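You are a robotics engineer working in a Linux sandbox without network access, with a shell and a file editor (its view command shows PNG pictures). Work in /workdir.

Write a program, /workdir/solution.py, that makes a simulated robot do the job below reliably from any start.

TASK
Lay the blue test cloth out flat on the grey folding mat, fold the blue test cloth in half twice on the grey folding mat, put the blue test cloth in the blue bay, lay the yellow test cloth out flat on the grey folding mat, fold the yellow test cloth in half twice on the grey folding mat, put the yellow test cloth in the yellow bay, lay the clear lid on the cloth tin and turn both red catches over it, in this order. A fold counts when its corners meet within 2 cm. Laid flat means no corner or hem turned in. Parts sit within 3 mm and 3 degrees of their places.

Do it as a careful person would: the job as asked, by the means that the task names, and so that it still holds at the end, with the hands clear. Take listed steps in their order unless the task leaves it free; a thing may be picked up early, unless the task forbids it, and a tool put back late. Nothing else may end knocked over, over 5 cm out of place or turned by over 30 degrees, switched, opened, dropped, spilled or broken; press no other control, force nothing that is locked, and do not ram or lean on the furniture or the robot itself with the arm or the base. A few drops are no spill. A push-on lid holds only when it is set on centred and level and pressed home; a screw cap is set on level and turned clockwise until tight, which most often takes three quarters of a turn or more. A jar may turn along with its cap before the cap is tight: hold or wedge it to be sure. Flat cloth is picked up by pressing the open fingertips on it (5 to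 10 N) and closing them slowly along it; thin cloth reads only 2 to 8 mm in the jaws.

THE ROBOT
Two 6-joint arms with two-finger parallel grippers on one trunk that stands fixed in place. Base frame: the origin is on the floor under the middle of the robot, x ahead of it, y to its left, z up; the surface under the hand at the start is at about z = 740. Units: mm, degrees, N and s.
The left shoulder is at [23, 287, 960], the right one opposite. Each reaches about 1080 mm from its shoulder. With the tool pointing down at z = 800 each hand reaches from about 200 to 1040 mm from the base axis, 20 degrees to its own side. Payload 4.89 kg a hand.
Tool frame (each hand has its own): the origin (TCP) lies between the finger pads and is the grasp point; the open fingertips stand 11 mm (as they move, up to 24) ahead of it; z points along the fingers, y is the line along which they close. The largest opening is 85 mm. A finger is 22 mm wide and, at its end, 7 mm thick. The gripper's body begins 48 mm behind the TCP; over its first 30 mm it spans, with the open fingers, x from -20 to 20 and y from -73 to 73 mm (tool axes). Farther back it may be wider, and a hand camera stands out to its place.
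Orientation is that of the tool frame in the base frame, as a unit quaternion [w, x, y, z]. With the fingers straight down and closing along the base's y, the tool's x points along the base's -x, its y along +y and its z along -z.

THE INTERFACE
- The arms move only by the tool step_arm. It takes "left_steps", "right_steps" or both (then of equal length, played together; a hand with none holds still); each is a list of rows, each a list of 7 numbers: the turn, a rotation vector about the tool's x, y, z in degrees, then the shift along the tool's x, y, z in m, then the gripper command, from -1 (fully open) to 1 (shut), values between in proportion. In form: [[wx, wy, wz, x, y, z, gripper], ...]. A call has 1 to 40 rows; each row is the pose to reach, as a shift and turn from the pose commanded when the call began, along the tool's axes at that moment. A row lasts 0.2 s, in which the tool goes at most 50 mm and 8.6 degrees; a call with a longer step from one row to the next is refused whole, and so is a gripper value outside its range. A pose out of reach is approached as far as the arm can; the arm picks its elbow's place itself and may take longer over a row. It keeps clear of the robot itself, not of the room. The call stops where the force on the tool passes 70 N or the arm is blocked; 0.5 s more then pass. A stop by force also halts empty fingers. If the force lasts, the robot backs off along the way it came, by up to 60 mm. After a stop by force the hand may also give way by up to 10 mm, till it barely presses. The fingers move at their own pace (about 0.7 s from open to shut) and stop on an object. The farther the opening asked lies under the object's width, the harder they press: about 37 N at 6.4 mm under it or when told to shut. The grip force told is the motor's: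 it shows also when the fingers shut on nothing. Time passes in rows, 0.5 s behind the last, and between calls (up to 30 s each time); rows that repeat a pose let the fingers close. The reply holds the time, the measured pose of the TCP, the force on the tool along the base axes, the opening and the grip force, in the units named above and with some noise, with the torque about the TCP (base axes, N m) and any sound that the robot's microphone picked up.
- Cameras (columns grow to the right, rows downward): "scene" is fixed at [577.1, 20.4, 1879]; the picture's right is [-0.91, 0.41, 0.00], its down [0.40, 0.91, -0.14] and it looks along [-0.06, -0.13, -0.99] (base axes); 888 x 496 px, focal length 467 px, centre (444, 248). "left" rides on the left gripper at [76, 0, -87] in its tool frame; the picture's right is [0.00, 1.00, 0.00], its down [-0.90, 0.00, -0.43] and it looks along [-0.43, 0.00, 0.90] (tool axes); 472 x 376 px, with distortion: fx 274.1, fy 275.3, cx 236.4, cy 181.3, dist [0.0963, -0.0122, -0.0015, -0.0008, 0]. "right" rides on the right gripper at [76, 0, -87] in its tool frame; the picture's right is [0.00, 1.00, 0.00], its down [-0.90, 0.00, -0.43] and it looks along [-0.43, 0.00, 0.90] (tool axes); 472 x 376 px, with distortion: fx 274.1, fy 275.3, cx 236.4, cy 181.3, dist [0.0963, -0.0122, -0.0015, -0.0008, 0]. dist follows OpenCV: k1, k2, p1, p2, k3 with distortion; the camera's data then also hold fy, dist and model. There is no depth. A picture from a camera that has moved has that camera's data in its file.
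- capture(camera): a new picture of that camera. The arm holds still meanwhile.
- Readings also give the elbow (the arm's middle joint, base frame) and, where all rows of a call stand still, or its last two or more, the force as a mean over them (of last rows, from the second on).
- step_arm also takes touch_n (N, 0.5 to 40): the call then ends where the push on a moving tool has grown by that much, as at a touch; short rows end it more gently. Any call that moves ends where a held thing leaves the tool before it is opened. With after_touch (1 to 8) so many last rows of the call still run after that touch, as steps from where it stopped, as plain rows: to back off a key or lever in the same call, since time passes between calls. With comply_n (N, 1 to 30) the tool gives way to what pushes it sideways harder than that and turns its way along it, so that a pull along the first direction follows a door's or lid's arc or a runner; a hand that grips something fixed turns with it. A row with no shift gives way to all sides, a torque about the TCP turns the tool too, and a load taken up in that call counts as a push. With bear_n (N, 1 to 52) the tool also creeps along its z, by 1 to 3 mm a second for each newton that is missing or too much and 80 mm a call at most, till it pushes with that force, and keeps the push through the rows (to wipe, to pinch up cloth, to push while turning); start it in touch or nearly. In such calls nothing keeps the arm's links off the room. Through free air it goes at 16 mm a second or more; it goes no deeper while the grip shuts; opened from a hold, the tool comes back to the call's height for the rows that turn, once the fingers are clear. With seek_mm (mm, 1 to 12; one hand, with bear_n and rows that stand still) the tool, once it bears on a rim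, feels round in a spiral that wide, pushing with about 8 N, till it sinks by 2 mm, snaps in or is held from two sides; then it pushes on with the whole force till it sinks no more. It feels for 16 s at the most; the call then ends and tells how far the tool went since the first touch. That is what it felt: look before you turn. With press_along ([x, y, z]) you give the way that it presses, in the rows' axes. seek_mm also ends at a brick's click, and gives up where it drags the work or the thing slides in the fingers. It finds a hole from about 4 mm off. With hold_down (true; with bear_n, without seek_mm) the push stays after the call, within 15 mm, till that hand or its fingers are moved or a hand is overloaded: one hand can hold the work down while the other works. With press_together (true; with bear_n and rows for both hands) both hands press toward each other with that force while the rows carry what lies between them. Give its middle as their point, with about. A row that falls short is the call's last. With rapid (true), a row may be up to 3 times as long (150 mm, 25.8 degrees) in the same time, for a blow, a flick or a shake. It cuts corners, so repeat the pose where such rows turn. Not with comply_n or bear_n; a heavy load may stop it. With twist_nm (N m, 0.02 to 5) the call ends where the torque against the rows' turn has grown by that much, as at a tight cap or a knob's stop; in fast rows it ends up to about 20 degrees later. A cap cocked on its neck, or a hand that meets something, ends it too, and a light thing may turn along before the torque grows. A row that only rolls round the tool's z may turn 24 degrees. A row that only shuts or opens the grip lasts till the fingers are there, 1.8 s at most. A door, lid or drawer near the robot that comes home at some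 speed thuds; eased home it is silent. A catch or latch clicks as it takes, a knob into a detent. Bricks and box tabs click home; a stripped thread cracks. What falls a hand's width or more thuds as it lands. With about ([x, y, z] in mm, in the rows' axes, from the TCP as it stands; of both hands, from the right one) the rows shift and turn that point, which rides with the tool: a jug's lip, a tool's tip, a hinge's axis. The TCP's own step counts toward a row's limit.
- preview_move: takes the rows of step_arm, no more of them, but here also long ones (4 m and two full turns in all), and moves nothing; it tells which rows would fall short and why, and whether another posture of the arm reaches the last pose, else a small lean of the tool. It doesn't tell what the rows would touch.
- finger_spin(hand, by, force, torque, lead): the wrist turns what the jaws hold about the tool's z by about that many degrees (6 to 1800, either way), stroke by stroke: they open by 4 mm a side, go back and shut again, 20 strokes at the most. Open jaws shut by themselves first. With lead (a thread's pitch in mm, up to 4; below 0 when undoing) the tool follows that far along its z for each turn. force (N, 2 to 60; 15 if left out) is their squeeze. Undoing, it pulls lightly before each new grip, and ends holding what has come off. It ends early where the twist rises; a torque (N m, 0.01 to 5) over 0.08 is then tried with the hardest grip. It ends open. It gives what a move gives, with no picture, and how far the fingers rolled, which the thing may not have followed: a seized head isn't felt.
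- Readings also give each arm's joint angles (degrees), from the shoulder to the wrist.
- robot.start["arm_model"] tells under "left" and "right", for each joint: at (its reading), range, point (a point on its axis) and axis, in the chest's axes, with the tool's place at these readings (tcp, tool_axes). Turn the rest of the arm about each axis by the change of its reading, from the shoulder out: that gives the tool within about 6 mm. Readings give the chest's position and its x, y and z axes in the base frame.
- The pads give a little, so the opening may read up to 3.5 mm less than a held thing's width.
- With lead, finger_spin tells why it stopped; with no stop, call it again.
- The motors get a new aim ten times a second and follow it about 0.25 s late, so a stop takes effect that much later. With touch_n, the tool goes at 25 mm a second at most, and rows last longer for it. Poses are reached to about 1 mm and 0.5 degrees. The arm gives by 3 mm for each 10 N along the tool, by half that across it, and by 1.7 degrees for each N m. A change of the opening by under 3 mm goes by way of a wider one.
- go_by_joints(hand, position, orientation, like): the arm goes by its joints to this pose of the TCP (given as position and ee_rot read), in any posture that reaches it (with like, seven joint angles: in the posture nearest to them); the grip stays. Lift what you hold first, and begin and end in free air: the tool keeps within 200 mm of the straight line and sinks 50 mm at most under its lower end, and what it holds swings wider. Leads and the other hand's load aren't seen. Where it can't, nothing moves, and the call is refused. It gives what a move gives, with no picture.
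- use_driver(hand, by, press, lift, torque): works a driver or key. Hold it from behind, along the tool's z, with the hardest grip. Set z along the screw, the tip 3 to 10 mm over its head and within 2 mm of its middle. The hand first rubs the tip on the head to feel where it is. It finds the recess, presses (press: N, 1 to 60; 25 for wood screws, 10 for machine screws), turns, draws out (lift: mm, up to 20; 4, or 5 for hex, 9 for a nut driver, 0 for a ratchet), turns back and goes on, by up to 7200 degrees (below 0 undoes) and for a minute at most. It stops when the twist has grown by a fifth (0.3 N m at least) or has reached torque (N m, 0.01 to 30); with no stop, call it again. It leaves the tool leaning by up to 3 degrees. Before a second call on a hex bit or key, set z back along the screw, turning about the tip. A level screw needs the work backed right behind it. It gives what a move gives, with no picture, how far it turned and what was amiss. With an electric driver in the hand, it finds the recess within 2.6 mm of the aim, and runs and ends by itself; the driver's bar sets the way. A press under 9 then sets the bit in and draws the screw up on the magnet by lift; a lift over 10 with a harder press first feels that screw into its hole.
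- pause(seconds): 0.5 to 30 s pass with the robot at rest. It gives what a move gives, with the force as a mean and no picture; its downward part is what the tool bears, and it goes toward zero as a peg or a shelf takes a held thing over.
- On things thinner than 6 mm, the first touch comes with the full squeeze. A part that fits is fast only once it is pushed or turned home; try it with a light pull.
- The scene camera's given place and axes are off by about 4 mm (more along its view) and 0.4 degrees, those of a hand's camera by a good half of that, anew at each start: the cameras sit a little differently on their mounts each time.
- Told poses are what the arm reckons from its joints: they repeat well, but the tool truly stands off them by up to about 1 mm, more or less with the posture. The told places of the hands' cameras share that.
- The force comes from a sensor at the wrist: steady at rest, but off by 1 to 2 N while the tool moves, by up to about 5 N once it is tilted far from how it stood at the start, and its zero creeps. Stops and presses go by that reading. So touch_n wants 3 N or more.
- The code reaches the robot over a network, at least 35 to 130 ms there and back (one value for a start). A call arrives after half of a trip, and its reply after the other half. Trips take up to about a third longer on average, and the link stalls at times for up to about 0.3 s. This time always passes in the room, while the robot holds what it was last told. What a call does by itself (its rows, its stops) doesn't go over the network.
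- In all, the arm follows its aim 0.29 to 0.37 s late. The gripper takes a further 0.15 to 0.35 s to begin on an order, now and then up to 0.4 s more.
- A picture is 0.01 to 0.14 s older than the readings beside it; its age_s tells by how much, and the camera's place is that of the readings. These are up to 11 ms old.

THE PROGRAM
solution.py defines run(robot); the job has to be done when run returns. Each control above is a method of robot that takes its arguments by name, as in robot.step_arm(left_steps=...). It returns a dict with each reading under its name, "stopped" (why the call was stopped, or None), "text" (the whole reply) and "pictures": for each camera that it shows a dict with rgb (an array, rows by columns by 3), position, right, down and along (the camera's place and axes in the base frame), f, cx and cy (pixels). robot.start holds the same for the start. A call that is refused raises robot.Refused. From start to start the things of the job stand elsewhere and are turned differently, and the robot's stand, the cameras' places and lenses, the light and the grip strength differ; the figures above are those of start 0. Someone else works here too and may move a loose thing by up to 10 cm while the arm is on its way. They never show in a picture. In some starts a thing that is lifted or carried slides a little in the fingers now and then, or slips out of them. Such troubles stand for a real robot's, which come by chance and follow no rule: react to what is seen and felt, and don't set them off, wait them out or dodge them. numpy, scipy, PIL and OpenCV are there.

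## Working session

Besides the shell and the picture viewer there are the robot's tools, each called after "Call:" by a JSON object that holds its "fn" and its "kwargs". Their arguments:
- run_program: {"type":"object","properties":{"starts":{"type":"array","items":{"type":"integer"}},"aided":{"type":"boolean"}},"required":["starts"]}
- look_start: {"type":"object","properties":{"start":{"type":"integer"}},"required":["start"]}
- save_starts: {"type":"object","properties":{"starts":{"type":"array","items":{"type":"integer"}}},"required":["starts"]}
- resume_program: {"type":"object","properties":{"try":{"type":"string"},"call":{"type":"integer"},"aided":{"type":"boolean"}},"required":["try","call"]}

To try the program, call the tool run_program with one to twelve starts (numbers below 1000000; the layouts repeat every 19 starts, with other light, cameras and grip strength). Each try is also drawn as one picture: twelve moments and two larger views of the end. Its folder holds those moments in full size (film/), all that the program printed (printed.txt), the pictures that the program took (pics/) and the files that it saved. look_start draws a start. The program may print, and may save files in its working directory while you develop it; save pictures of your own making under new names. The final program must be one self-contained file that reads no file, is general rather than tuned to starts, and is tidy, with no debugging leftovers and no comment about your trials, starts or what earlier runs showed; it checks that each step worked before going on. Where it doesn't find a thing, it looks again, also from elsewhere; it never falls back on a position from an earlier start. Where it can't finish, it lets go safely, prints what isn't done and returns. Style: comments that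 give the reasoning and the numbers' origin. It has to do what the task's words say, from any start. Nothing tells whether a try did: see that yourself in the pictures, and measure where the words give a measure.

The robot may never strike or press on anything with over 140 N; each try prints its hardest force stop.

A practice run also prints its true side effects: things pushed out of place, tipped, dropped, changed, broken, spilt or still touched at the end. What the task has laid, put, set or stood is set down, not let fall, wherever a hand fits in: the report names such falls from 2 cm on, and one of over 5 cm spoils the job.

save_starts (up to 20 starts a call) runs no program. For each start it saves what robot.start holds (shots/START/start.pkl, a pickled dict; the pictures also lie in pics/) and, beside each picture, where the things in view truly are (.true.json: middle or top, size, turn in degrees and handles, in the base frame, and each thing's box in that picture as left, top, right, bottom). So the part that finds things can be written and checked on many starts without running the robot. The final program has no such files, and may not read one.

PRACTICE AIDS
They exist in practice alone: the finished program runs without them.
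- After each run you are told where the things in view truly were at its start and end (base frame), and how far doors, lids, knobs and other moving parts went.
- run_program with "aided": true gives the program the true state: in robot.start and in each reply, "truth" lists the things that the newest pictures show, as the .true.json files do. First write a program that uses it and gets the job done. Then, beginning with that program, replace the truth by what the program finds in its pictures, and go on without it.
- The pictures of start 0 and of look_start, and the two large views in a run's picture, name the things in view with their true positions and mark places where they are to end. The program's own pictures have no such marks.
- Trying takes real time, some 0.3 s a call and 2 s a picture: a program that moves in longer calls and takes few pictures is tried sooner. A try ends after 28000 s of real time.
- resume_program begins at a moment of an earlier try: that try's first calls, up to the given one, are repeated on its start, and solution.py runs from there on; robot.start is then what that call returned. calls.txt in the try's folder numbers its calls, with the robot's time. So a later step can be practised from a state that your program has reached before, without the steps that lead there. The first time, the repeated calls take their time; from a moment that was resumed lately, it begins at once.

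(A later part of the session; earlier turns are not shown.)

View /workdir/dev/v/scenes0.jpg

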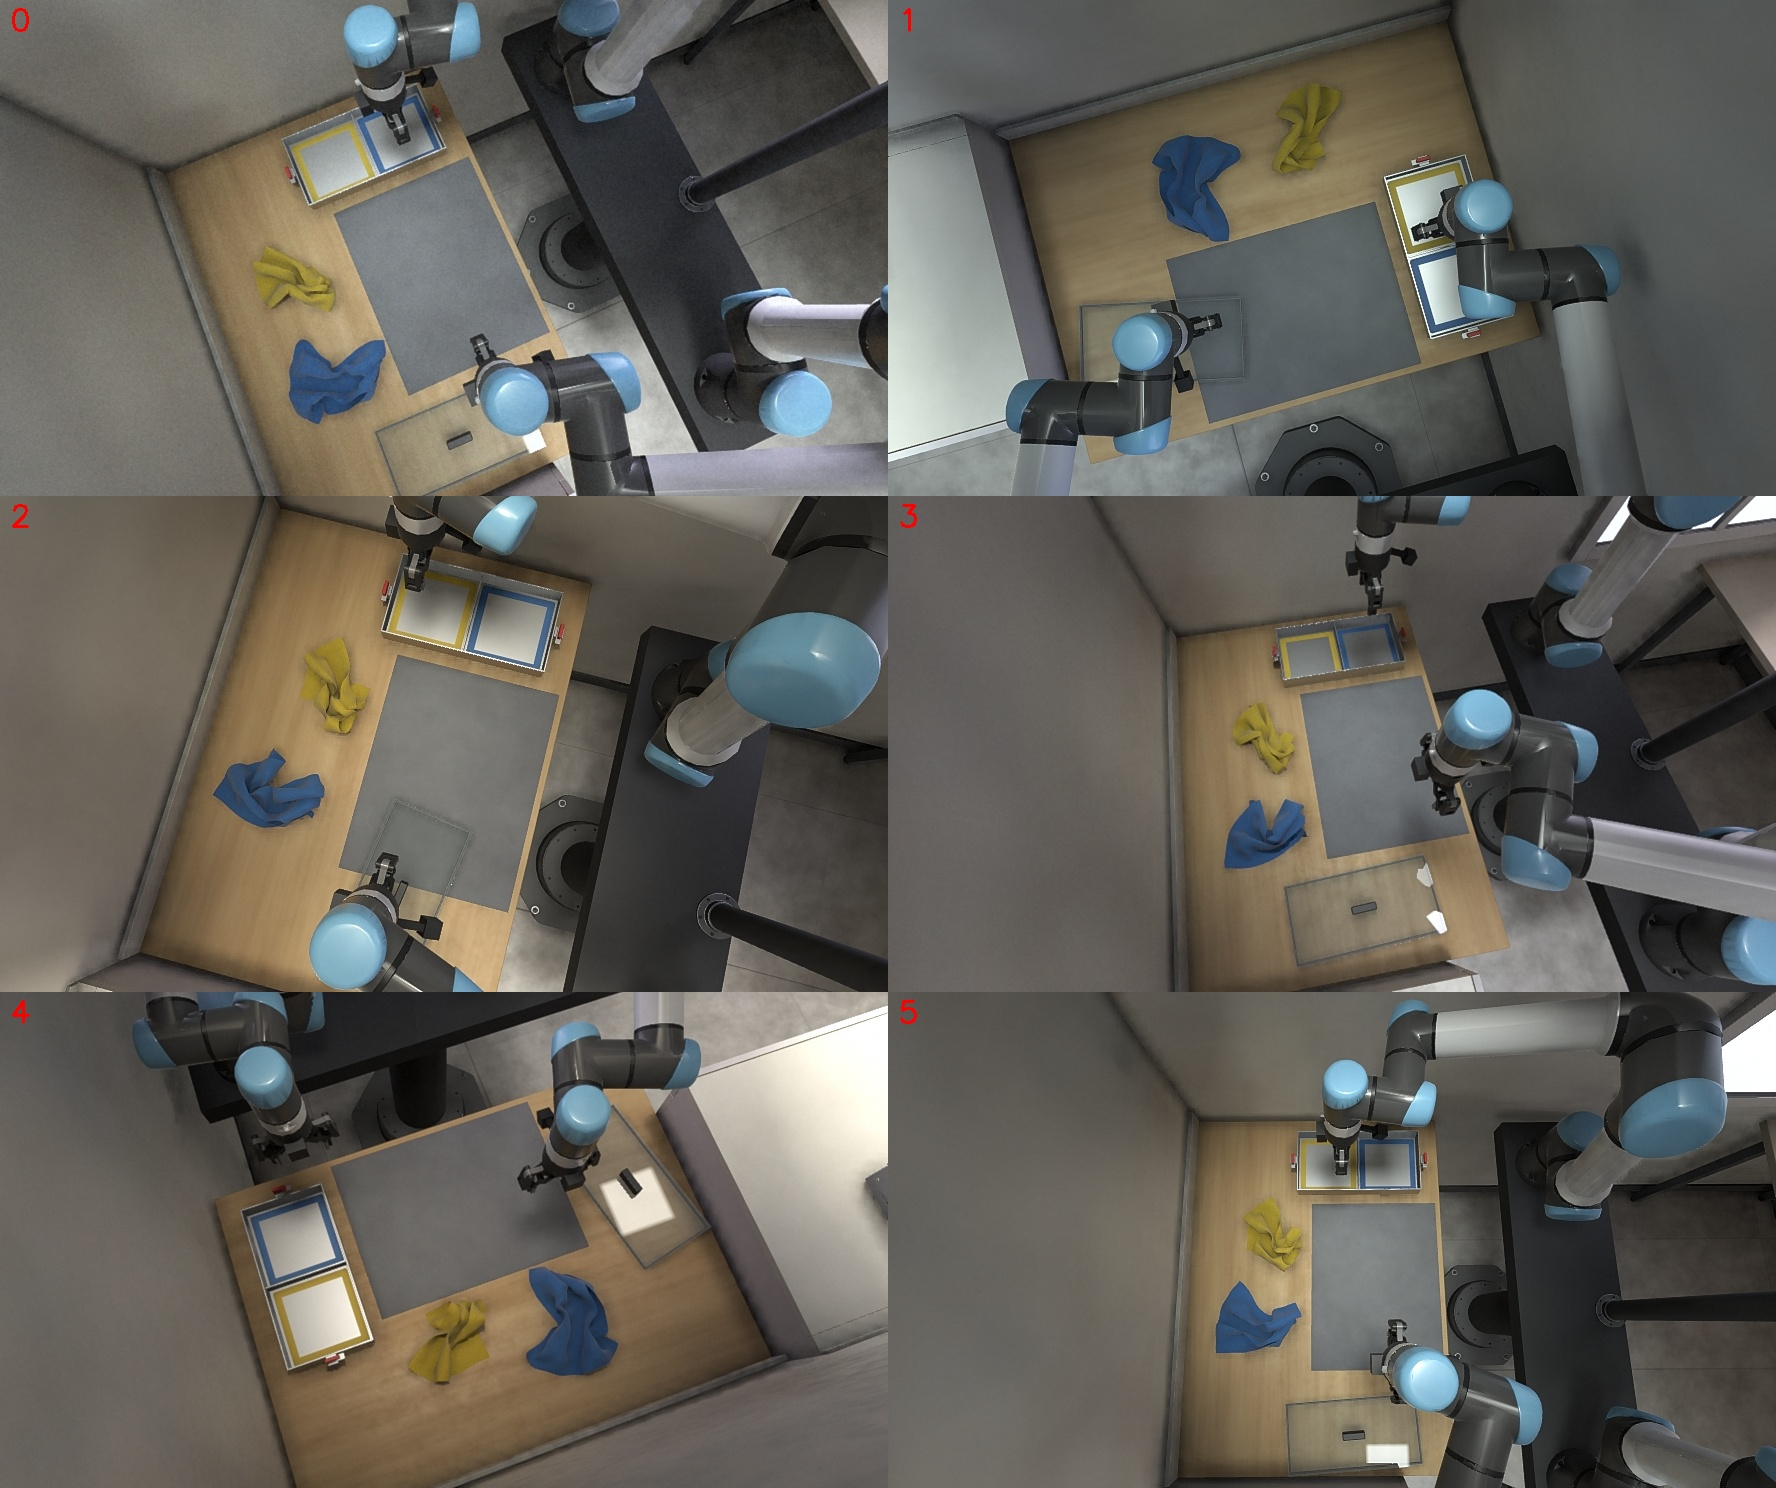

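View /workdir/dev/v/scenes1.jpg

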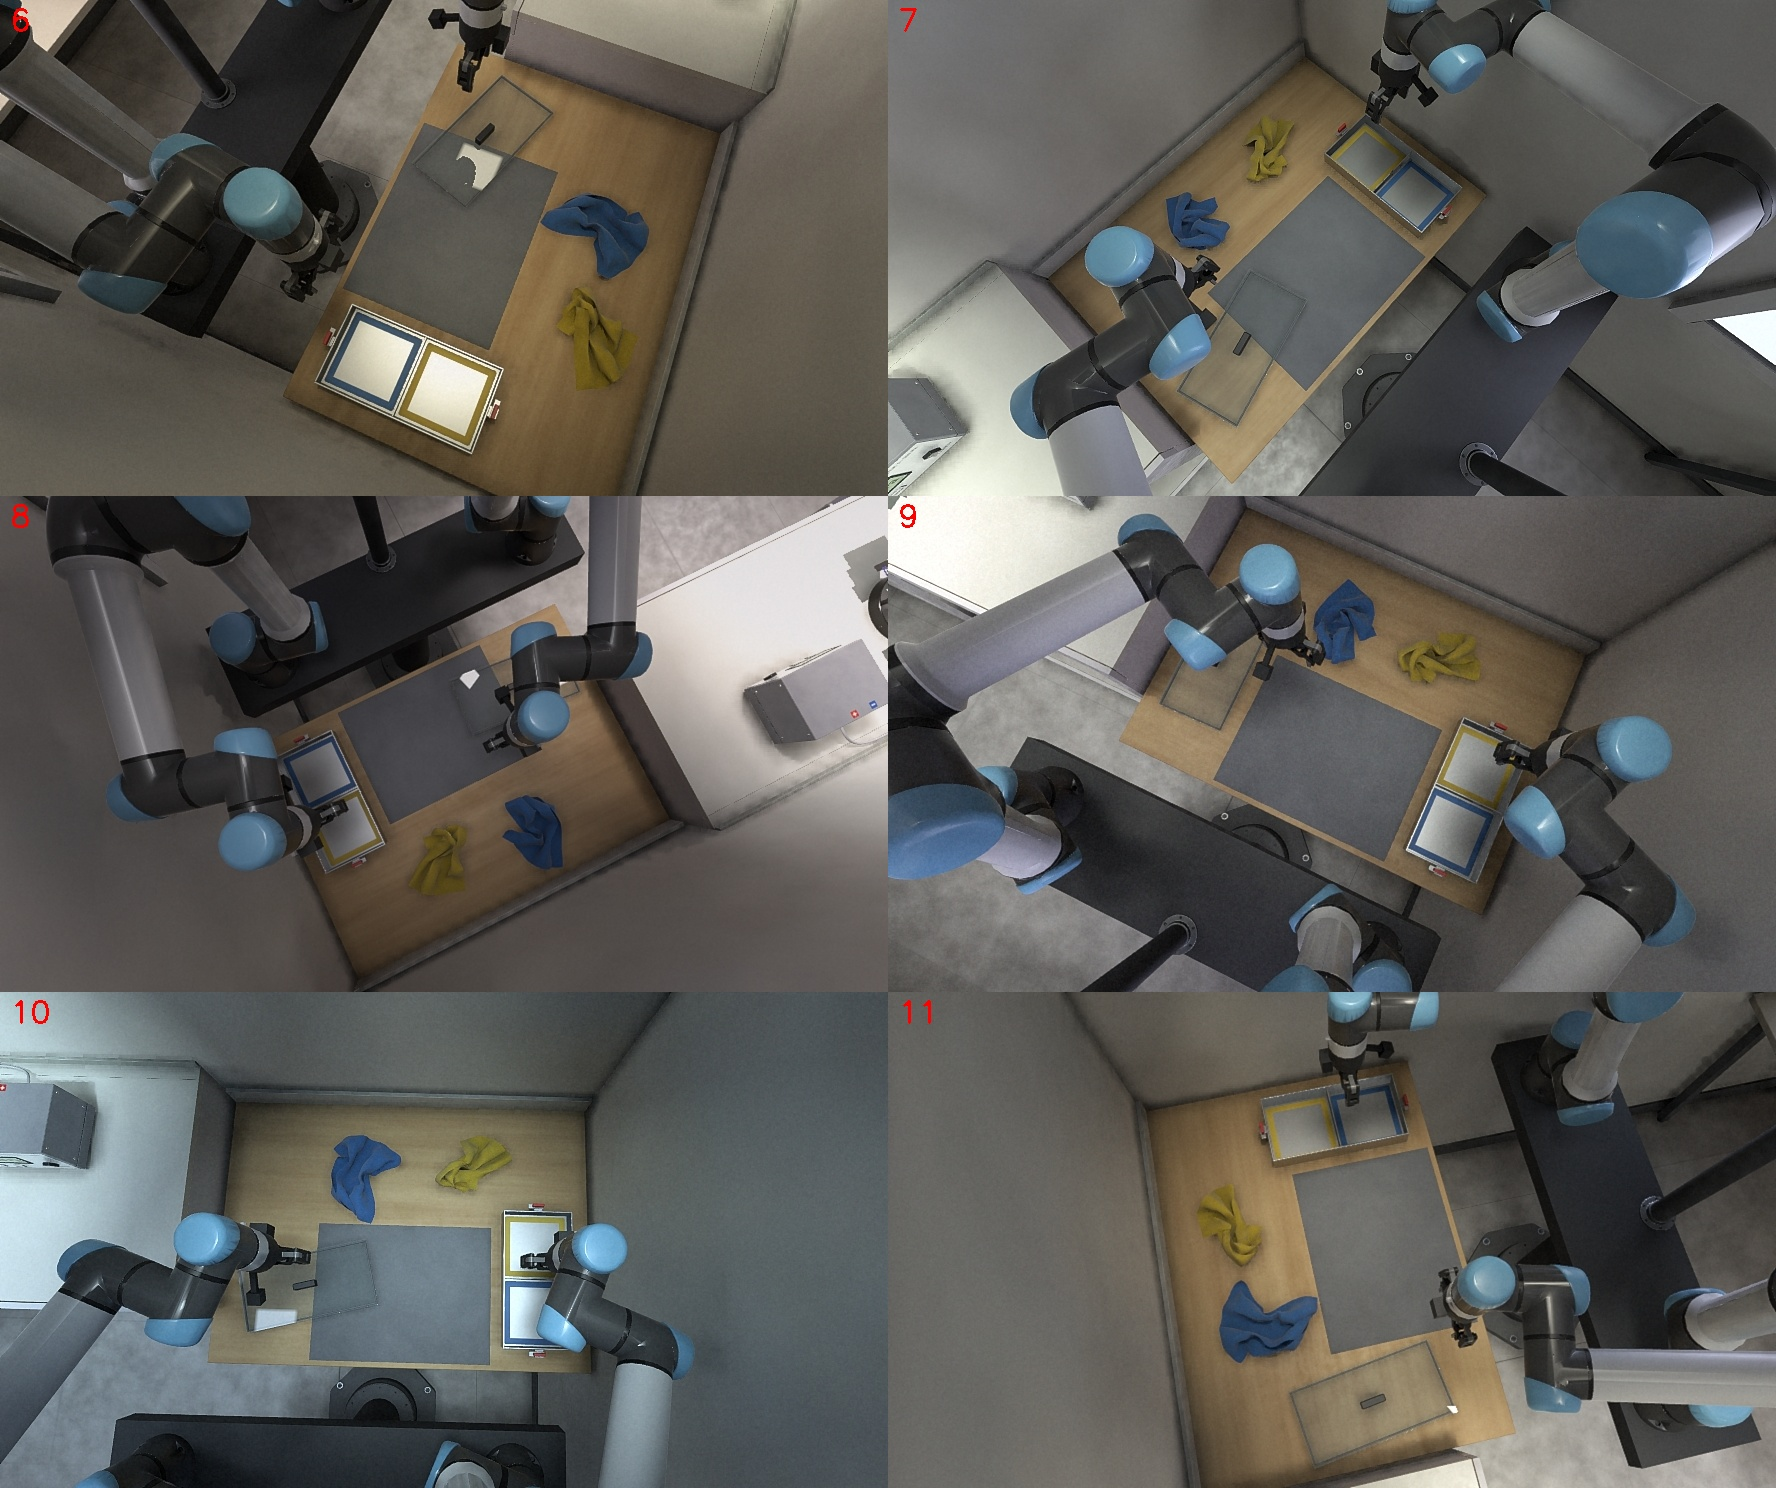

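View /workdir/dev/v/scenes2.jpg

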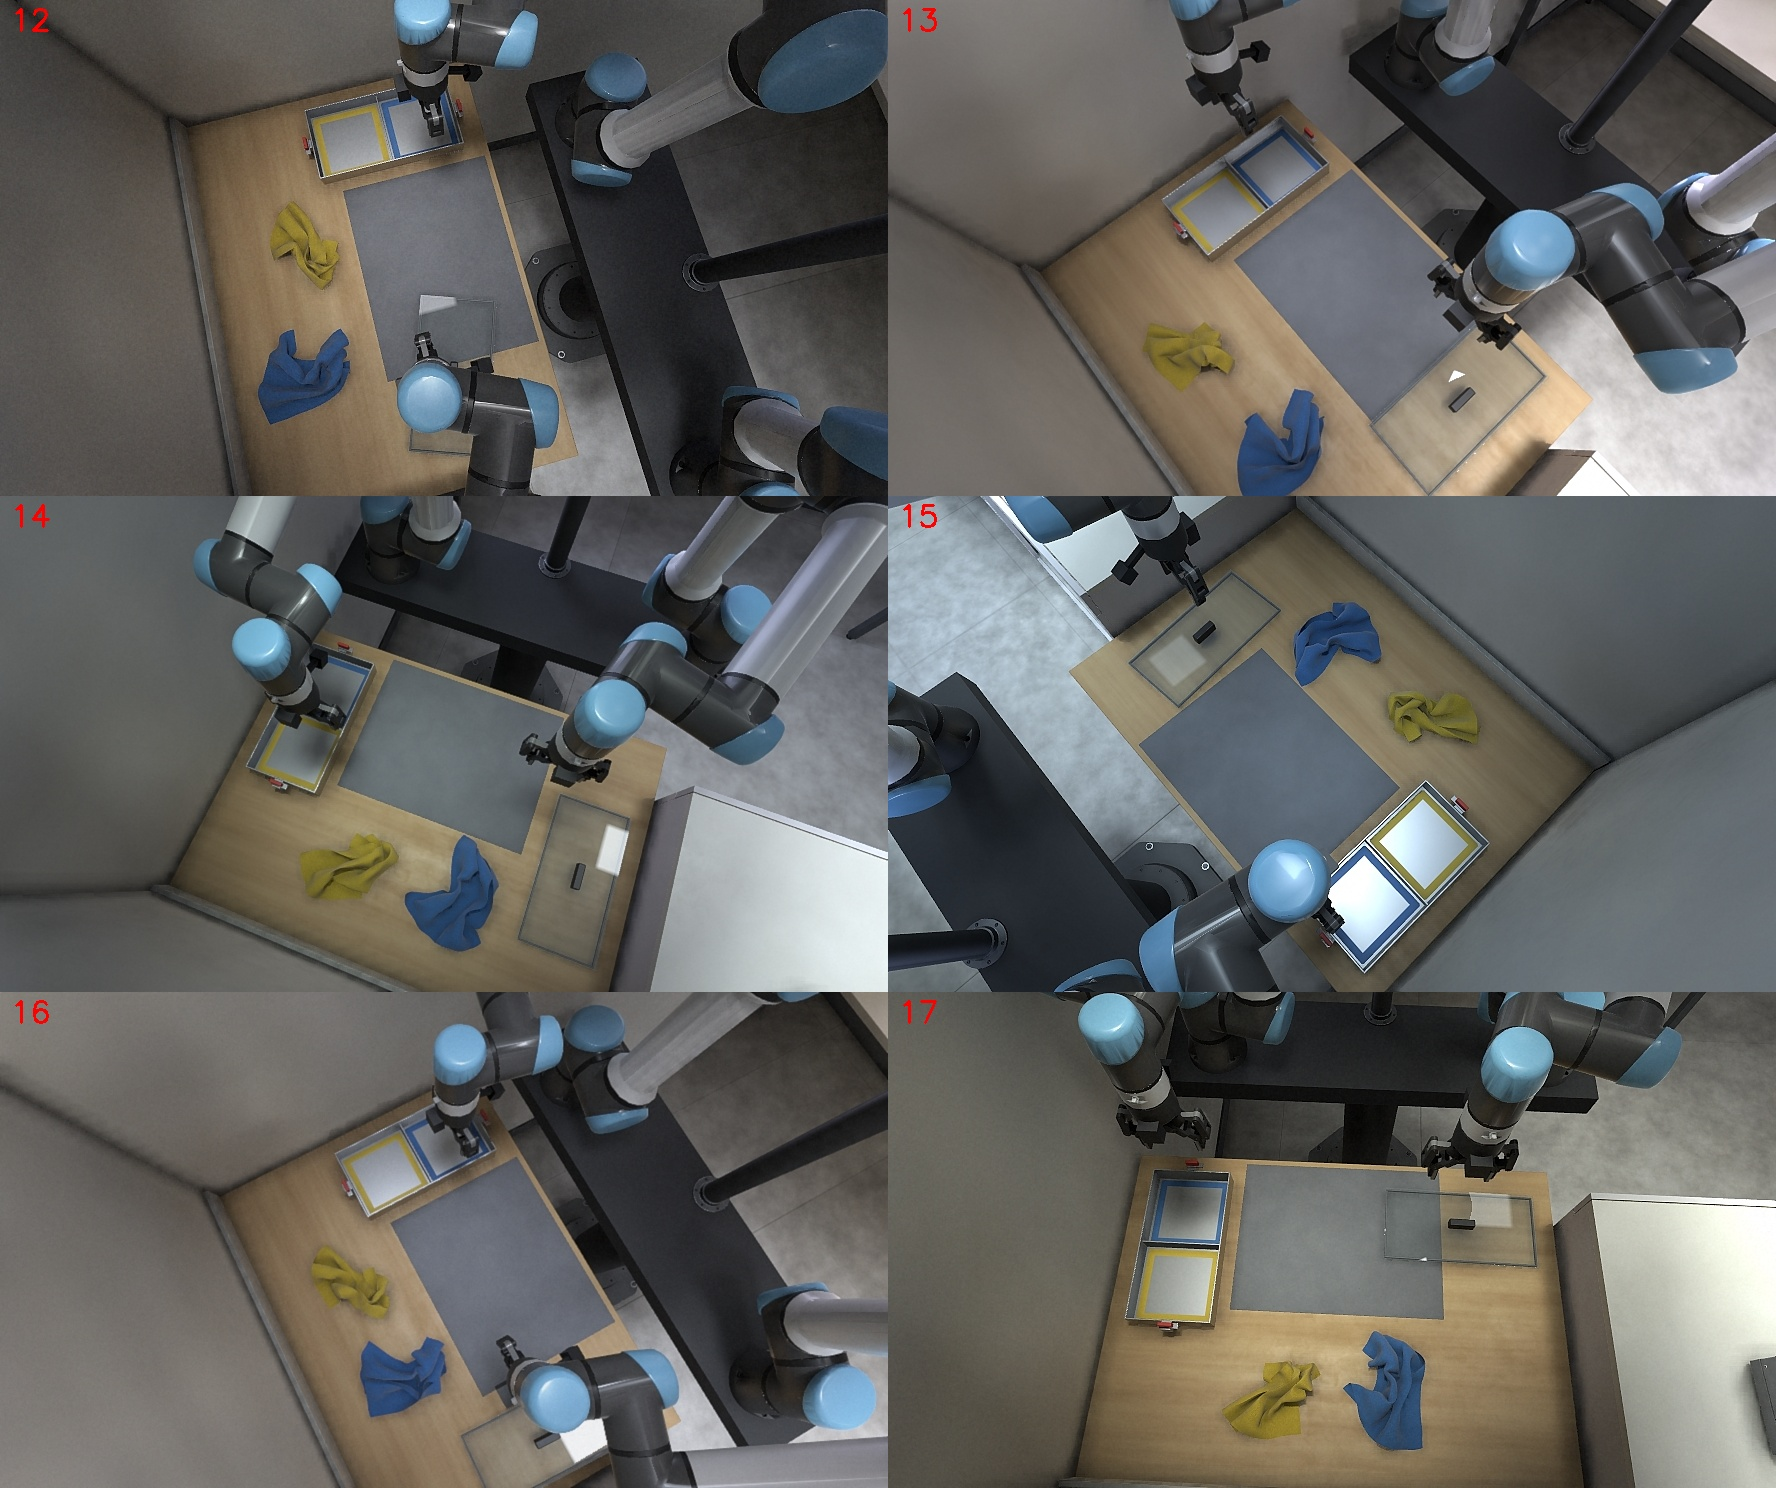

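```bash
cd /workdir; cat > dev/u.py <<'E'
import cv2,numpy as np,pickle,json
def project(p,P):
    P=np.asarray(P,float); d=P-np.asarray(p['position'])
    z=d@np.asarray(p['along']); x=d@np.asarray(p['right'])/z; y=d@np.asarray(p['down'])/z
    if 'dist' in p:
        k1,k2,p1,p2,k3=p['dist']; r2=np.minimum(x*x+y*y,3); g=1+k1*r2+k2*r2*r2+k3*r2**3
        x,y=x*g+2*p1*x*y+p2*(r2+2*x*x),y*g+p1*(r2+2*y*y)+2*p2*x*y
    u=p['cx']+p['f']*x; v=p['cy']+p.get('fy',p['f'])*y
    return np.stack([np.where(z>0,u,-1e4),np.where(z>0,v,-1e4)],-1)
def ortho(p,x0,x1,y0,y1,z,s=1.0,grid=0):
    xs=np.arange(x1,x0,-s); ys=np.arange(y1,y0,-s)
    X,Y=np.meshgrid(xs,ys,indexing='ij')
    uv=project(p,np.stack([X,Y,np.full_like(X,z,dtype=float)],-1)).astype(np.float32)
    im=cv2.remap(np.ascontiguousarray(p['rgb'][:,:,::-1]),uv[...,0],uv[...,1],cv2.INTER_CUBIC)
    if grid:
        for x in range(int(np.ceil(x0/grid))*grid,int(x1),grid):
            r=int((x1-x)/s); cv2.line(im,(0,r),(12,r),(0,0,255)); cv2.putText(im,str(x),(14,r+4),0,.4,(0,255,255))
            for y in range(int(np.ceil(y0/grid))*grid,int(y1),grid):
                c=int((y1-y)/s); cv2.circle(im,(c,r),1,(0,0,255),-1)
        for y in range(int(np.ceil(y0/grid))*grid,int(y1),grid):
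            c=int((y1-y)/s); cv2.line(im,(c,0),(c,12),(0,0,255)); cv2.putText(im,str(y),(c-12,24),0,.4,(0,255,255))
    return im
def loadpic(path):
    p=json.load(open(path[:-4]+'.json')); p['rgb']=cv2.imread(path)[:,:,::-1].copy(); return p
def tile(ims,n):
    h=max(i.shape[0] for i in ims); w=max(i.shape[1] for i in ims)
    ims=[cv2.copyMakeBorder(i,0,h-i.shape[0],0,w-i.shape[1],0) for i in ims]
    while len(ims)%n: ims.append(ims[0]*0)
    return np.vstack([np.hstack(ims[j:j+n]) for j in range(0,len(ims),n)])
E
cd dev; python3 -c "
from u import *
s=pickle.load(open('../shots/17/start.pkl','rb'))
im=ortho(s['pictures']['scene'],250,1250,-700,600,741,1.2,100)
cv2.imwrite('v/o.jpg',im)
"
```

```text
(no output)
```

View /workdir/dev/v/o.jpg

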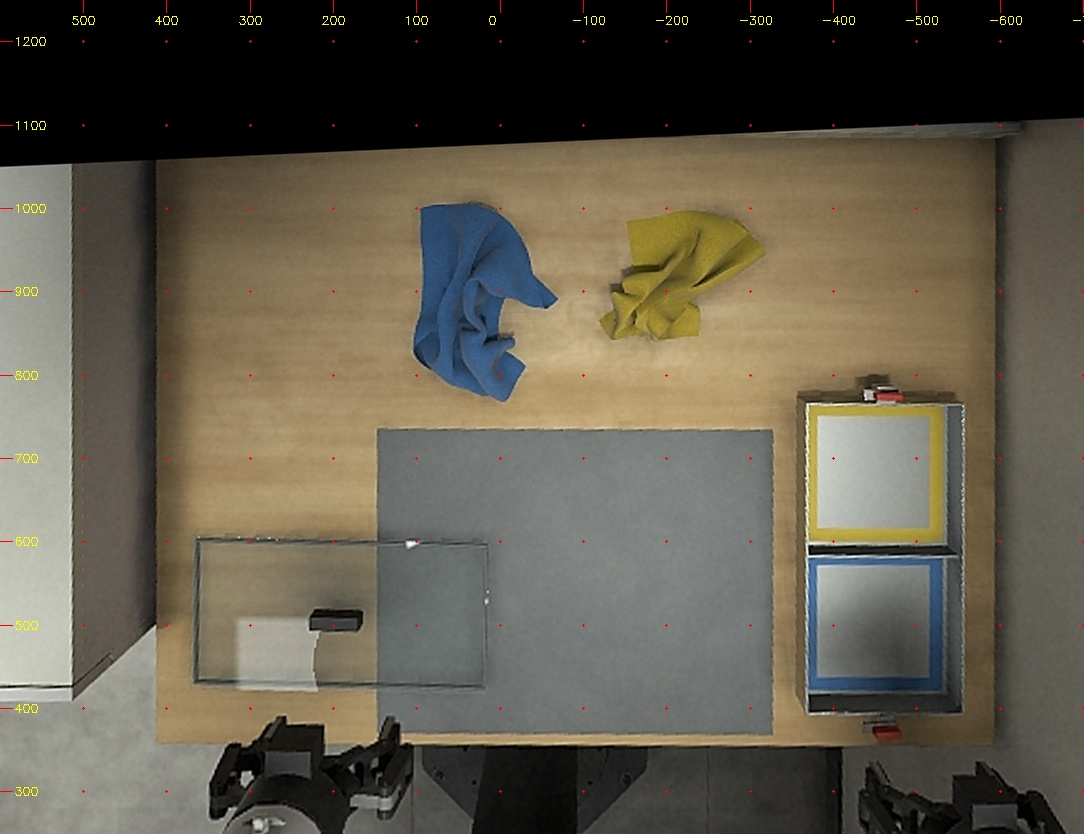

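```bash
cd /workdir; cat > dev/base0.py <<'E'
import time, json
import numpy as np
import cv2
from scipy.spatial.transform import Rotation as Rot

DOWN = np.array([[-1., 0, 0], [0, 1, 0], [0, 0, -1]])
def rz(a): return Rot.from_euler('z', a, degrees=True).as_matrix()
def ry(a): return Rot.from_euler('y', a, degrees=True).as_matrix()
def rx(a): return Rot.from_euler('x', a, degrees=True).as_matrix()
def down(yaw=0): return rz(yaw) @ DOWN
def V(*a): return np.array(a, float)

class Bot:
    def __init__(s, robot):
        s.r = robot; s.last = robot.start
        s.grip = {h: (-1. if robot.start[h+'_finger_gap'] > 80 else 1. if robot.start[h+'_finger_gap']<10 else 1-robot.start[h+'_finger_gap']/42.5) for h in ('left', 'right')}
        s.truth = {t['name']: t for t in s._tr(robot.start)}
        s.t0=time.time(); s.n=0
    def _tr(s, rep):
        t = rep.get('truth') or []
        return t['things'] if isinstance(t, dict) else t
    def note(s, rep, what=''):
        s.n+=1
        s.last = {**s.last, **rep}
        for t in s._tr(rep): s.truth[t['name']] = t
        print(f"[{s.n} {time.time()-s.t0:.0f}s t={s.last['time_s']}] {what} stop={rep.get('stopped')} pics={list(rep.get('pictures') or [])}", *(f"{h[0]}: {s.last[h+'_position']} F{s.last[h+'_ft_force']} g{s.last[h+'_finger_gap']}" for h in ('left','right')), flush=True)
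        return rep
    def pos(s, h): return np.array(s.last[h + '_position'], float)
    def rot(s, h):
        w, x, y, z = s.last[h + '_ee_rot']
        return Rot.from_quat([x, y, z, w]).as_matrix()
    def row(s, h, p, R, g):
        R0 = s.rot(h)
        return [*Rot.from_matrix(R0.T @ R).as_rotvec(degrees=True), *(R0.T @ (p - s.pos(h)) / 1000), g]
    def path(s, ways, step=45, turn=8, hold=0, **kw):
        """ways: hand -> list of (p,R,g) waypoints, equal length"""
        n = len(next(iter(ways.values())))
        cur = {h: (s.pos(h), s.rot(h), s.grip[h]) for h in ways}
        poses = {h: [] for h in ways}
        for i in range(n):
            tg = {}
            k = 1
            for h in ways:
                w = list(ways[h][i]) + [None] * 3
                p = cur[h][0] if w[0] is None else np.array(w[0], float)
                R = cur[h][1] if w[1] is None else w[1]
                g = cur[h][2] if w[2] is None else w[2]
                rv = Rot.from_matrix(cur[h][1].T @ R).as_rotvec()
                tg[h] = (p, R, g, rv)
                st = w[3] if w[3] else step
                k = max(k, int(np.ceil(np.linalg.norm(p - cur[h][0]) / st)), int(np.ceil(np.degrees(np.linalg.norm(rv)) / turn)))
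            for h in ways:
                p, R, g, rv = tg[h]
                for j in range(1, k + 1):
                    poses[h].append((cur[h][0] + (p - cur[h][0]) * j / k, cur[h][1] @ Rot.from_rotvec(rv * j / k).as_matrix(), cur[h][2]+(g-cur[h][2])*j/k))
                cur[h] = (p, R, g)
        for h in ways: poses[h] += [poses[h][-1]] * hold
        N = len(next(iter(poses.values())))
        for a in range(0, N, 40):
            args = {h + '_steps': [s.row(h, *q) for q in poses[h][a:a + 40]] for h in ways}
            rep = s.note(s.r.step_arm(**args, **kw), f'path {N}')
            for h in ways: s.grip[h] = poses[h][a:a+40][-1][2]
            if rep['stopped']: break
        return rep
    def go(s, h, p=None, R=None, g=None, **kw): return s.path({h: [(p, R, g)]}, **kw)
    def cap(s, c):
        return s.note(s.r.capture(camera=c), 'cap '+c)['pictures'][c]
E
cat > dev/e1.py <<'E'
def run(robot):
    b = Bot(robot)
    print(robot.start.get('truth'))
    T = b.truth
    rep=b.path({'right': [(V(430,-442,880), down(0))], 'left': [(V(659,292,900), down(0))]})
    print(rep['text'])
    b.cap('right'); b.cap('left')
    b.path({'right': [(V(760,-442,880), down(0))], 'left': [(V(830,57,900), down(0))]})
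    b.cap('right'); b.cap('left')
    c = np.array(T['blue test cloth']['own_corners'][1])
    p = c + V(15,3,0)
    b.go('left', V(p[0],p[1],790), down(0), 0.0)
    b.cap('left')
    rep=b.go('left', V(p[0],p[1],740), touch_n=4, step=5)
    print(rep['text'])
    rows=[[0,0,0,0,0,0,g] for g in np.linspace(0,1,10)]+[[0,0,0,0,0,0,1]]*3
    rep=b.note(robot.step_arm(left_steps=rows,bear_n=7)); b.grip['left']=1
    print(rep['text'])
    b.cap('left')
    b.go('left', V(p[0],p[1],900))
    b.cap('left')
    b.go('left', V(600,0,1230))
    b.cap('scene'); b.cap('left')
    print(b.truth['blue test cloth'])
E
cat dev/base0.py dev/e1.py > solution.py
```

```text
(no output)
```

Call:
{"fn": "run_program", "kwargs": {"starts": [0], "aided": true}}

```text
start 0: the program ran to its end; ended at 22 s after 16 calls; force stops 0; side effects: fab blue is still touched; picture: runs/002_start0/film.png
truly, at the start (base frame, mm): blue test cloth middle [859.0, 57.0, 754.0], its own corners [[763.0, 61.0, 741.0], [733.0, 14.0, 741.0], [908.0, -65.0, 764.0], [946.0, 132.0, 745.0]], 40% lying open; grey folding mat top [545.0, -82.0, 742.0], turned -90.0 degrees; blue bay top [500.0, -442.0, 744.0], turned -90.0 degrees; yellow test cloth middle [867.0, -191.0, 761.0], its own corners [[837.0, -119.0, 756.0], [829.0, -224.0, 741.0], [920.0, -296.0, 741.0], [948.0, -167.0, 741.0]], 27% lying open; yellow bay top [680.0, -442.0, 744.0], turned -90.0 degrees; clear tin lid middle [659.0, 292.0, 757.0], turned 89.0 degrees; front turn catch middle [398.0, -438.0, 800.0], turned to -0.0 degrees (shut 0.0, open 90.0); cloth tin middle [590.0, -442.0, 765.0], turned -90.0 degrees; back turn catch middle [782.0, -438.0, 800.0], turned to 0.0 degrees (shut 0.0, open 90.0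)
truly, at the end (base frame, mm): blue test cloth middle [631.0, 5.0, 1065.0], its own corners [[610.0, -43.0, 1030.0], [594.0, -14.0, 1200.0], [579.0, -59.0, 1028.0], [676.0, 55.0, 899.0]], 19% lying open; grey folding mat top [545.0, -82.0, 742.0], turned -90.0 degrees; blue bay top [500.0, -442.0, 744.0], turned -90.0 degrees; yellow test cloth middle [867.0, -191.0, 761.0], its own corners [[837.0, -119.0, 756.0], [829.0, -224.0, 741.0], [920.0, -296.0, 741.0], [948.0, -167.0, 741.0]], 27% lying open; yellow bay top [680.0, -442.0, 744.0], turned -90.0 degrees; clear tin lid middle [659.0, 292.0, 757.0], turned 89.0 degrees; back turn catch middle [782.0, -438.0, 800.0], turned to 0.0 degrees (shut 0.0, open 90.0); cloth tin middle [590.0, -442.0, 765.0], turned -90.0 degrees; front turn catch middle [398.0, -438.0, 800.0], turned to -0.0 degrees (shut 0.0, open 90.0)
truly, parts that move: front turn catch turns from 0 (shut) to 90 (open) degrees: -0 at the start, -0 to -0 on the way, -0 at the end; back turn catch turns from 0 (shut) to 90 (open) degrees: 0 at the start, 0 to 0 on the way, 0 at the end
joints allow a turn about the tool's z of: [190.0, -150.0]
chest position: [-0.2, 0.0, 959.9]
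chest axes: [[1.0, 0.0, 0.0], [0.0, 1.0, 0.0], [0.0, 0.0, 1.0]]
stops so far: 1
stopped in row 8 (left hand): the force on the tool changed by as much as was asked; the commanded pose now lies on the row's line, as far along as the tool got
[10 45s t=17.9]  stop=None pics=[] l: [747.9, 17.8, 765.1] F[-0.8, 0.6, 6.8] g2.0 r: [715.1, -440.9, 880.6] F[0.2, 0.0, -0.1] g85.1
time_s: 17.9
left_position: [747.9, 17.8, 765.1]
left_ee_rot: [0.003, 0.0, 1.0, 0.001]
left_ft_force: [-0.8, 0.6, 6.8]
left_mean force: [-0.36, 0.92, 6.99]
left_ft_torque: [0.02, 0.07, -0.02]
left_finger_gap: 2.0
left_gripper_force: 4.3
left_joint angles: [20.7, 54.7, 0.0, 65.8, 120.8, 90.2, 20.7]
left_elbow: [382.0, 291.0, 1204.8]
right_position: [715.1, -440.9, 880.6]
right_ee_rot: [-0.003, 0.0, 1.0, -0.002]
right_ft_force: [0.2, 0.0, -0.1]
right_mean force: [0.11, -0.28, 0.14]
right_ft_torque: [0.0, 0.02, 0.0]
right_finger_gap: 85.1
right_gripper_force: 0.1
right_joint angles: [-13.5, 29.6, 0.0, 92.2, 121.5, 90.3, -13.6]
right_elbow: [266.0, -462.2, 1329.0]
left joints allow a turn about the tool's z of: [190.0, -150.0]
chest position: [-0.4, 0.0, 959.9]
chest axes: [[1.0, 0.0, 0.0002], [0.0, 1.0, 0.0], [-0.0002, 0.0, 1.0]]
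stops so far: 1
[11 46s t=17.9] cap left stop=None pics=['left'] l: [747.9, 17.8, 765.1] F[-0.8, 0.6, 6.8] g2.0 r: [715.1, -440.9, 880.6] F[0.2, 0.0, -0.1] g85.1
[12 51s t=19.3] path 3 stop=None pics=[] l: [748.9, 17.5, 896.9] F[-0.2, -0.2, -0.3] g2.0 r: [715.2, -440.9, 880.5] F[-0.2, 0.0, 0.4] g85.1
[13 52s t=19.3] cap left stop=None pics=['left'] l: [748.9, 17.5, 896.9] F[-0.2, -0.2, -0.3] g2.0 r: [715.2, -440.9, 880.5] F[-0.2, 0.0, 0.4] g85.1
[14 59s t=21.9] path 9 stop=None pics=[] l: [602.3, 0.3, 1230.9] F[0.1, -0.3, -0.1] g2.0 r: [715.2, -440.9, 880.4] F[0.1, 0.2, 0.1] g85.1
[15 61s t=21.9] cap scene stop=None pics=['scene'] l: [602.3, 0.3, 1230.9] F[0.1, -0.3, -0.1] g2.0 r: [715.2, -440.9, 880.4] F[0.1, 0.2, 0.1] g85.1
[16 62s t=21.9] cap left stop=None pics=['left'] l: [602.3, 0.3, 1230.9] F[0.1, -0.3, -0.1] g2.0 r: [715.2, -440.9, 880.4] F[0.1, 0.2, 0.1] g85.1
{'name': 'blue test cloth', 'centre': [630.0, 6.0, 1065.0], 'corners': [[683.0, -48.0, 997.0], [674.0, 55.0, 900.0], [555.0, 23.0, 1028.0], [579.0, -58.0, 1027.0]], 'top_z': 1222.0, 'own_corners': [[610.0, -42.0, 1030.0], [594.0, -14.0, 1200.0], [579.0, -58.0, 1027.0], [674.0, 55.0, 900.0]], 'lies_open': 0.19}
```

```bash
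cd /workdir; ls -R runs/002_start0 | head -70; cat runs/002_start0/calls.txt; grep '^\[[0-9]' runs/002_start0/printed.txt; sed -n '/^\[7/,/^\[10/p' runs/002_start0/printed.txt | head -60
```

```text
runs/002_start0:
calls.txt
film
film.png
pics
printed.txt
solution.py

runs/002_start0/film:
00_0s.png
01_0s.png
02_6s.png
03_6s.png
04_6s.png
05_18s.png
06_18s.png
07_22s.png
08_22s.png
09_22s.png
10_22s.png
11_22s.png

runs/002_start0/pics:
000_left.json
000_left.png
000_right.json
000_right.png
000_scene.json
000_scene.png
002_right.json
002_right.png
003_left.json
003_left.png
005_right.json
005_right.png
006_left.json
006_left.png
009_left.json
009_left.png
013_left.json
013_left.png
015_left.json
015_left.png
017_scene.json
017_scene.png
018_left.json
018_left.png
1 1.9 s step_arm
2 2.0 s capture
3 2.1 s capture
4 4.4 s step_arm
5 4.5 s capture
6 4.5 s capture
7 6.1 s step_arm
8 6.2 s capture
9 8.4 s step_arm
10 17.9 s step_arm
11 18.0 s capture
12 19.3 s step_arm
13 19.4 s capture
14 21.9 s step_arm
15 22.0 s capture
16 22.1 s capture
[1 2s t=1.9] path 6 stop=None pics=[] l: [659.2, 292.3, 899.9] F[0.3, -0.4, -0.3] g85.1 r: [429.8, -442.3, 879.8] F[0.2, -0.4, 0.3] g85.1
[2 3s t=1.9] cap right stop=None pics=['right'] l: [659.2, 292.3, 899.9] F[0.3, -0.4, -0.3] g85.1 r: [429.8, -442.3, 879.8] F[0.2, -0.4, 0.3] g85.1
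[3 3s t=1.9] cap left stop=None pics=['left'] l: [659.2, 292.3, 899.9] F[0.3, -0.4, -0.3] g85.1 r: [429.8, -442.3, 879.8] F[0.2, -0.4, 0.3] g85.1
[4 6s t=4.4] path 8 stop=stopped in row 8 (right hand): the arm was blocked; the commanded pose is now the measured one pics=[] l: [807.8, 87.1, 900.4] F[0.3, -0.3, -0.4] g85.1 r: [715.2, -441.1, 881.7] F[0.2, -1.4, -0.3] g85.1
[5 7s t=4.4] cap right stop=None pics=['right'] l: [807.8, 87.1, 900.4] F[0.3, -0.3, -0.4] g85.1 r: [715.2, -441.1, 881.7] F[0.2, -1.4, -0.3] g85.1
[6 7s t=4.4] cap left stop=None pics=['left'] l: [807.8, 87.1, 900.4] F[0.3, -0.3, -0.4] g85.1 r: [715.2, -441.1, 881.7] F[0.2, -1.4, -0.3] g85.1
[7 9s t=6.1] path 4 stop=None pics=[] l: [747.8, 18.8, 790.1] F[0.5, -0.3, 0.4] g42.5 r: [715.2, -440.9, 880.5] F[-0.1, -0.1, 0.1] g85.1
[8 10s t=6.1] cap left stop=None pics=['left'] l: [747.8, 18.8, 790.1] F[0.5, -0.3, 0.4] g42.5 r: [715.2, -440.9, 880.5] F[-0.1, -0.1, 0.1] g85.1
[9 15s t=8.4] path 11 stop=stopped in row 8 (left hand): the force on the tool changed by as much as was asked; the commanded pose now lies on the row's line, as far along as the tool got pics=[] l: [747.8, 18.1, 763.9] F[0.1, 0.0, 1.4] g42.5 r: [715.2, -440.9, 880.6] F[-0.2, -0.2, 0.1] g85.1
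[10 45s t=17.9]  stop=None pics=[] l: [747.9, 17.8, 765.1] F[-0.8, 0.6, 6.8] g2.0 r: [715.1, -440.9, 880.6] F[0.2, 0.0, -0.1] g85.1
[11 46s t=17.9] cap left stop=None pics=['left'] l: [747.9, 17.8, 765.1] F[-0.8, 0.6, 6.8] g2.0 r: [715.1, -440.9, 880.6] F[0.2, 0.0, -0.1] g85.1
[12 51s t=19.3] path 3 stop=None pics=[] l: [748.9, 17.5, 896.9] F[-0.2, -0.2, -0.3] g2.0 r: [715.2, -440.9, 880.5] F[-0.2, 0.0, 0.4] g85.1
[13 52s t=19.3] cap left stop=None pics=['left'] l: [748.9, 17.5, 896.9] F[-0.2, -0.2, -0.3] g2.0 r: [715.2, -440.9, 880.5] F[-0.2, 0.0, 0.4] g85.1
[14 59s t=21.9] path 9 stop=None pics=[] l: [602.3, 0.3, 1230.9] F[0.1, -0.3, -0.1] g2.0 r: [715.2, -440.9, 880.4] F[0.1, 0.2, 0.1] g85.1
[15 61s t=21.9] cap scene stop=None pics=['scene'] l: [602.3, 0.3, 1230.9] F[0.1, -0.3, -0.1] g2.0 r: [715.2, -440.9, 880.4] F[0.1, 0.2, 0.1] g85.1
[16 62s t=21.9] cap left stop=None pics=['left'] l: [602.3, 0.3, 1230.9] F[0.1, -0.3, -0.1] g2.0 r: [715.2, -440.9, 880.4] F[0.1, 0.2, 0.1] g85.1
[7 9s t=6.1] path 4 stop=None pics=[] l: [747.8, 18.8, 790.1] F[0.5, -0.3, 0.4] g42.5 r: [715.2, -440.9, 880.5] F[-0.1, -0.1, 0.1] g85.1
[8 10s t=6.1] cap left stop=None pics=['left'] l: [747.8, 18.8, 790.1] F[0.5, -0.3, 0.4] g42.5 r: [715.2, -440.9, 880.5] F[-0.1, -0.1, 0.1] g85.1
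[9 15s t=8.4] path 11 stop=stopped in row 8 (left hand): the force on the tool changed by as much as was asked; the commanded pose now lies on the row's line, as far along as the tool got pics=[] l: [747.8, 18.1, 763.9] F[0.1, 0.0, 1.4] g42.5 r: [715.2, -440.9, 880.6] F[-0.2, -0.2, 0.1] g85.1
time_s: 8.4
left_position: [747.8, 18.1, 763.9]
left_ee_rot: [-0.001, -0.001, 1.0, 0.003]
left_ft_force: [0.1, 0.0, 1.4]
left_ft_torque: [0.03, 0.05, 0.0]
left_finger_gap: 42.5
left_gripper_force: 0.0
left_joint angles: [20.7, 55.0, 0.0, 65.3, 120.0, 90.3, 20.8]
left_elbow: [383.2, 290.1, 1204.0]
right_position: [715.2, -440.9, 880.6]
right_ee_rot: [-0.003, 0.0, 1.0, -0.002]
right_ft_force: [-0.2, -0.2, 0.1]
right_ft_torque: [0.04, -0.02, -0.01]
right_finger_gap: 85.1
right_gripper_force: 0.0
right_joint angles: [-13.5, 29.6, 0.0, 92.2, 121.5, 90.3, -13.6]
right_elbow: [266.0, -462.2, 1329.0]
left joints allow a turn about the tool's z of: [190.0, -150.0]
chest position: [-0.2, 0.0, 959.9]
chest axes: [[1.0, 0.0, 0.0], [0.0, 1.0, 0.0], [0.0, 0.0, 1.0]]
stops so far: 1
stopped in row 8 (left hand): the force on the tool changed by as much as was asked; the commanded pose now lies on the row's line, as far along as the tool got
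[10 45s t=17.9]  stop=None pics=[] l: [747.9, 17.8, 765.1] F[-0.8, 0.6, 6.8] g2.0 r: [715.1, -440.9, 880.6] F[0.2, 0.0, -0.1] g85.1
```

View /workdir/runs/002_start0/film.png

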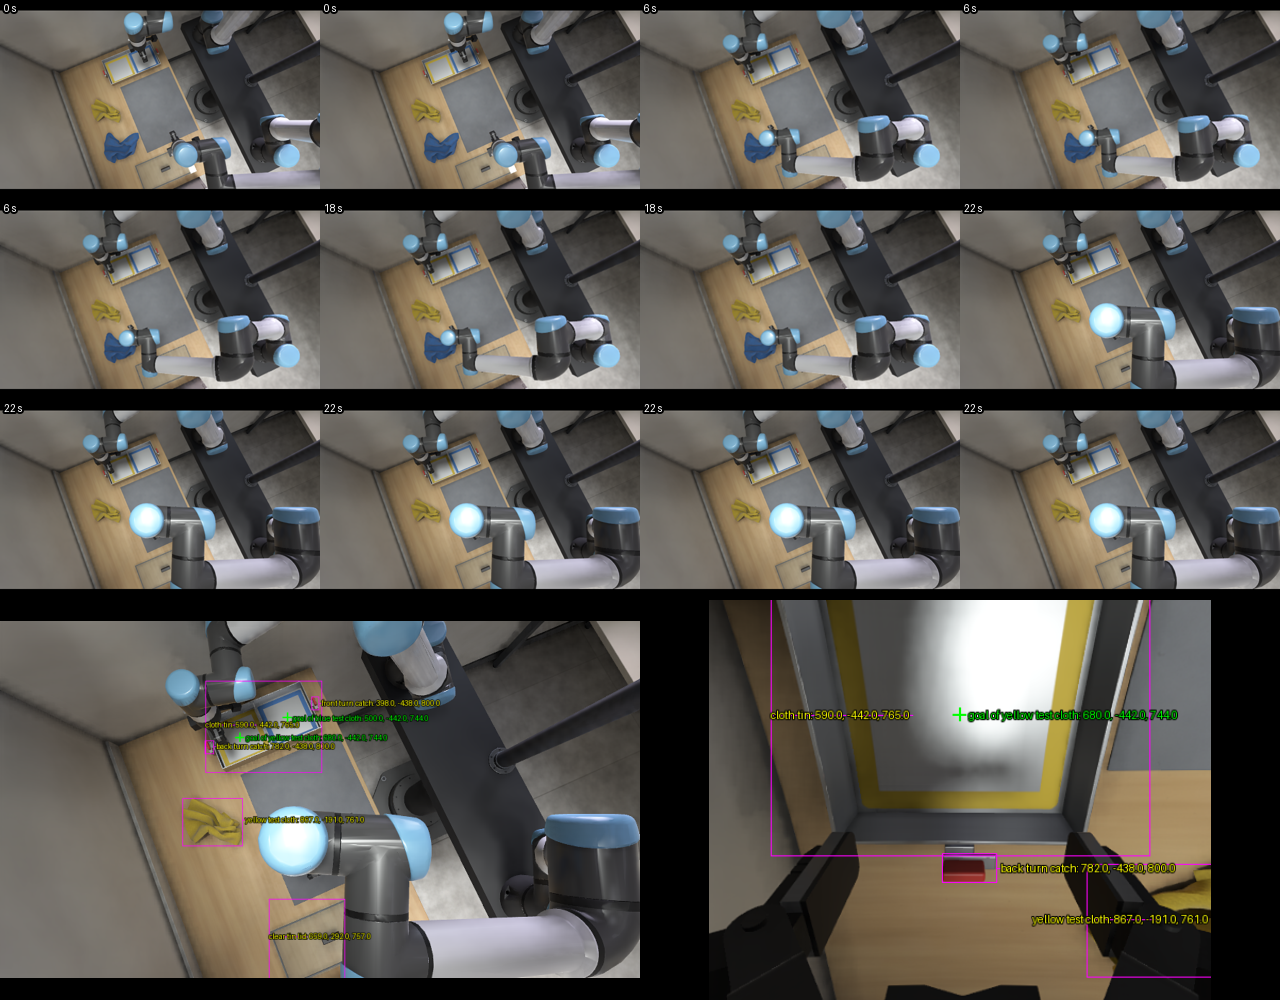

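```bash
cd /workdir/dev; cat > show.py <<'E'
import sys,glob,os
from u import *
# show.py run cols scale ids...
run=sys.argv[1]; d=glob.glob(f'../runs/{run}*')[0]+'/pics/'
cols=int(sys.argv[2]); sc=float(sys.argv[3]); ids=sys.argv[4:]
fs=sorted(glob.glob(d+'*.png'))
if ids: fs=[f for i in ids for f in fs if i in os.path.basename(f)]
ims=[]
for f in fs:
    im=cv2.imread(f); im=cv2.resize(im,None,fx=sc,fy=sc,interpolation=cv2.INTER_CUBIC if sc>1 else cv2.INTER_AREA)
    cv2.putText(im,os.path.basename(f)[:-4],(4,14),0,.5,(0,0,255),1); ims.append(im)
cv2.imwrite('v/s.jpg',tile(ims,cols),[1,88])
E
python3 show.py 002 3 1.1 002 003 005 006 009 013 015 018
```

```text
(no output)
```

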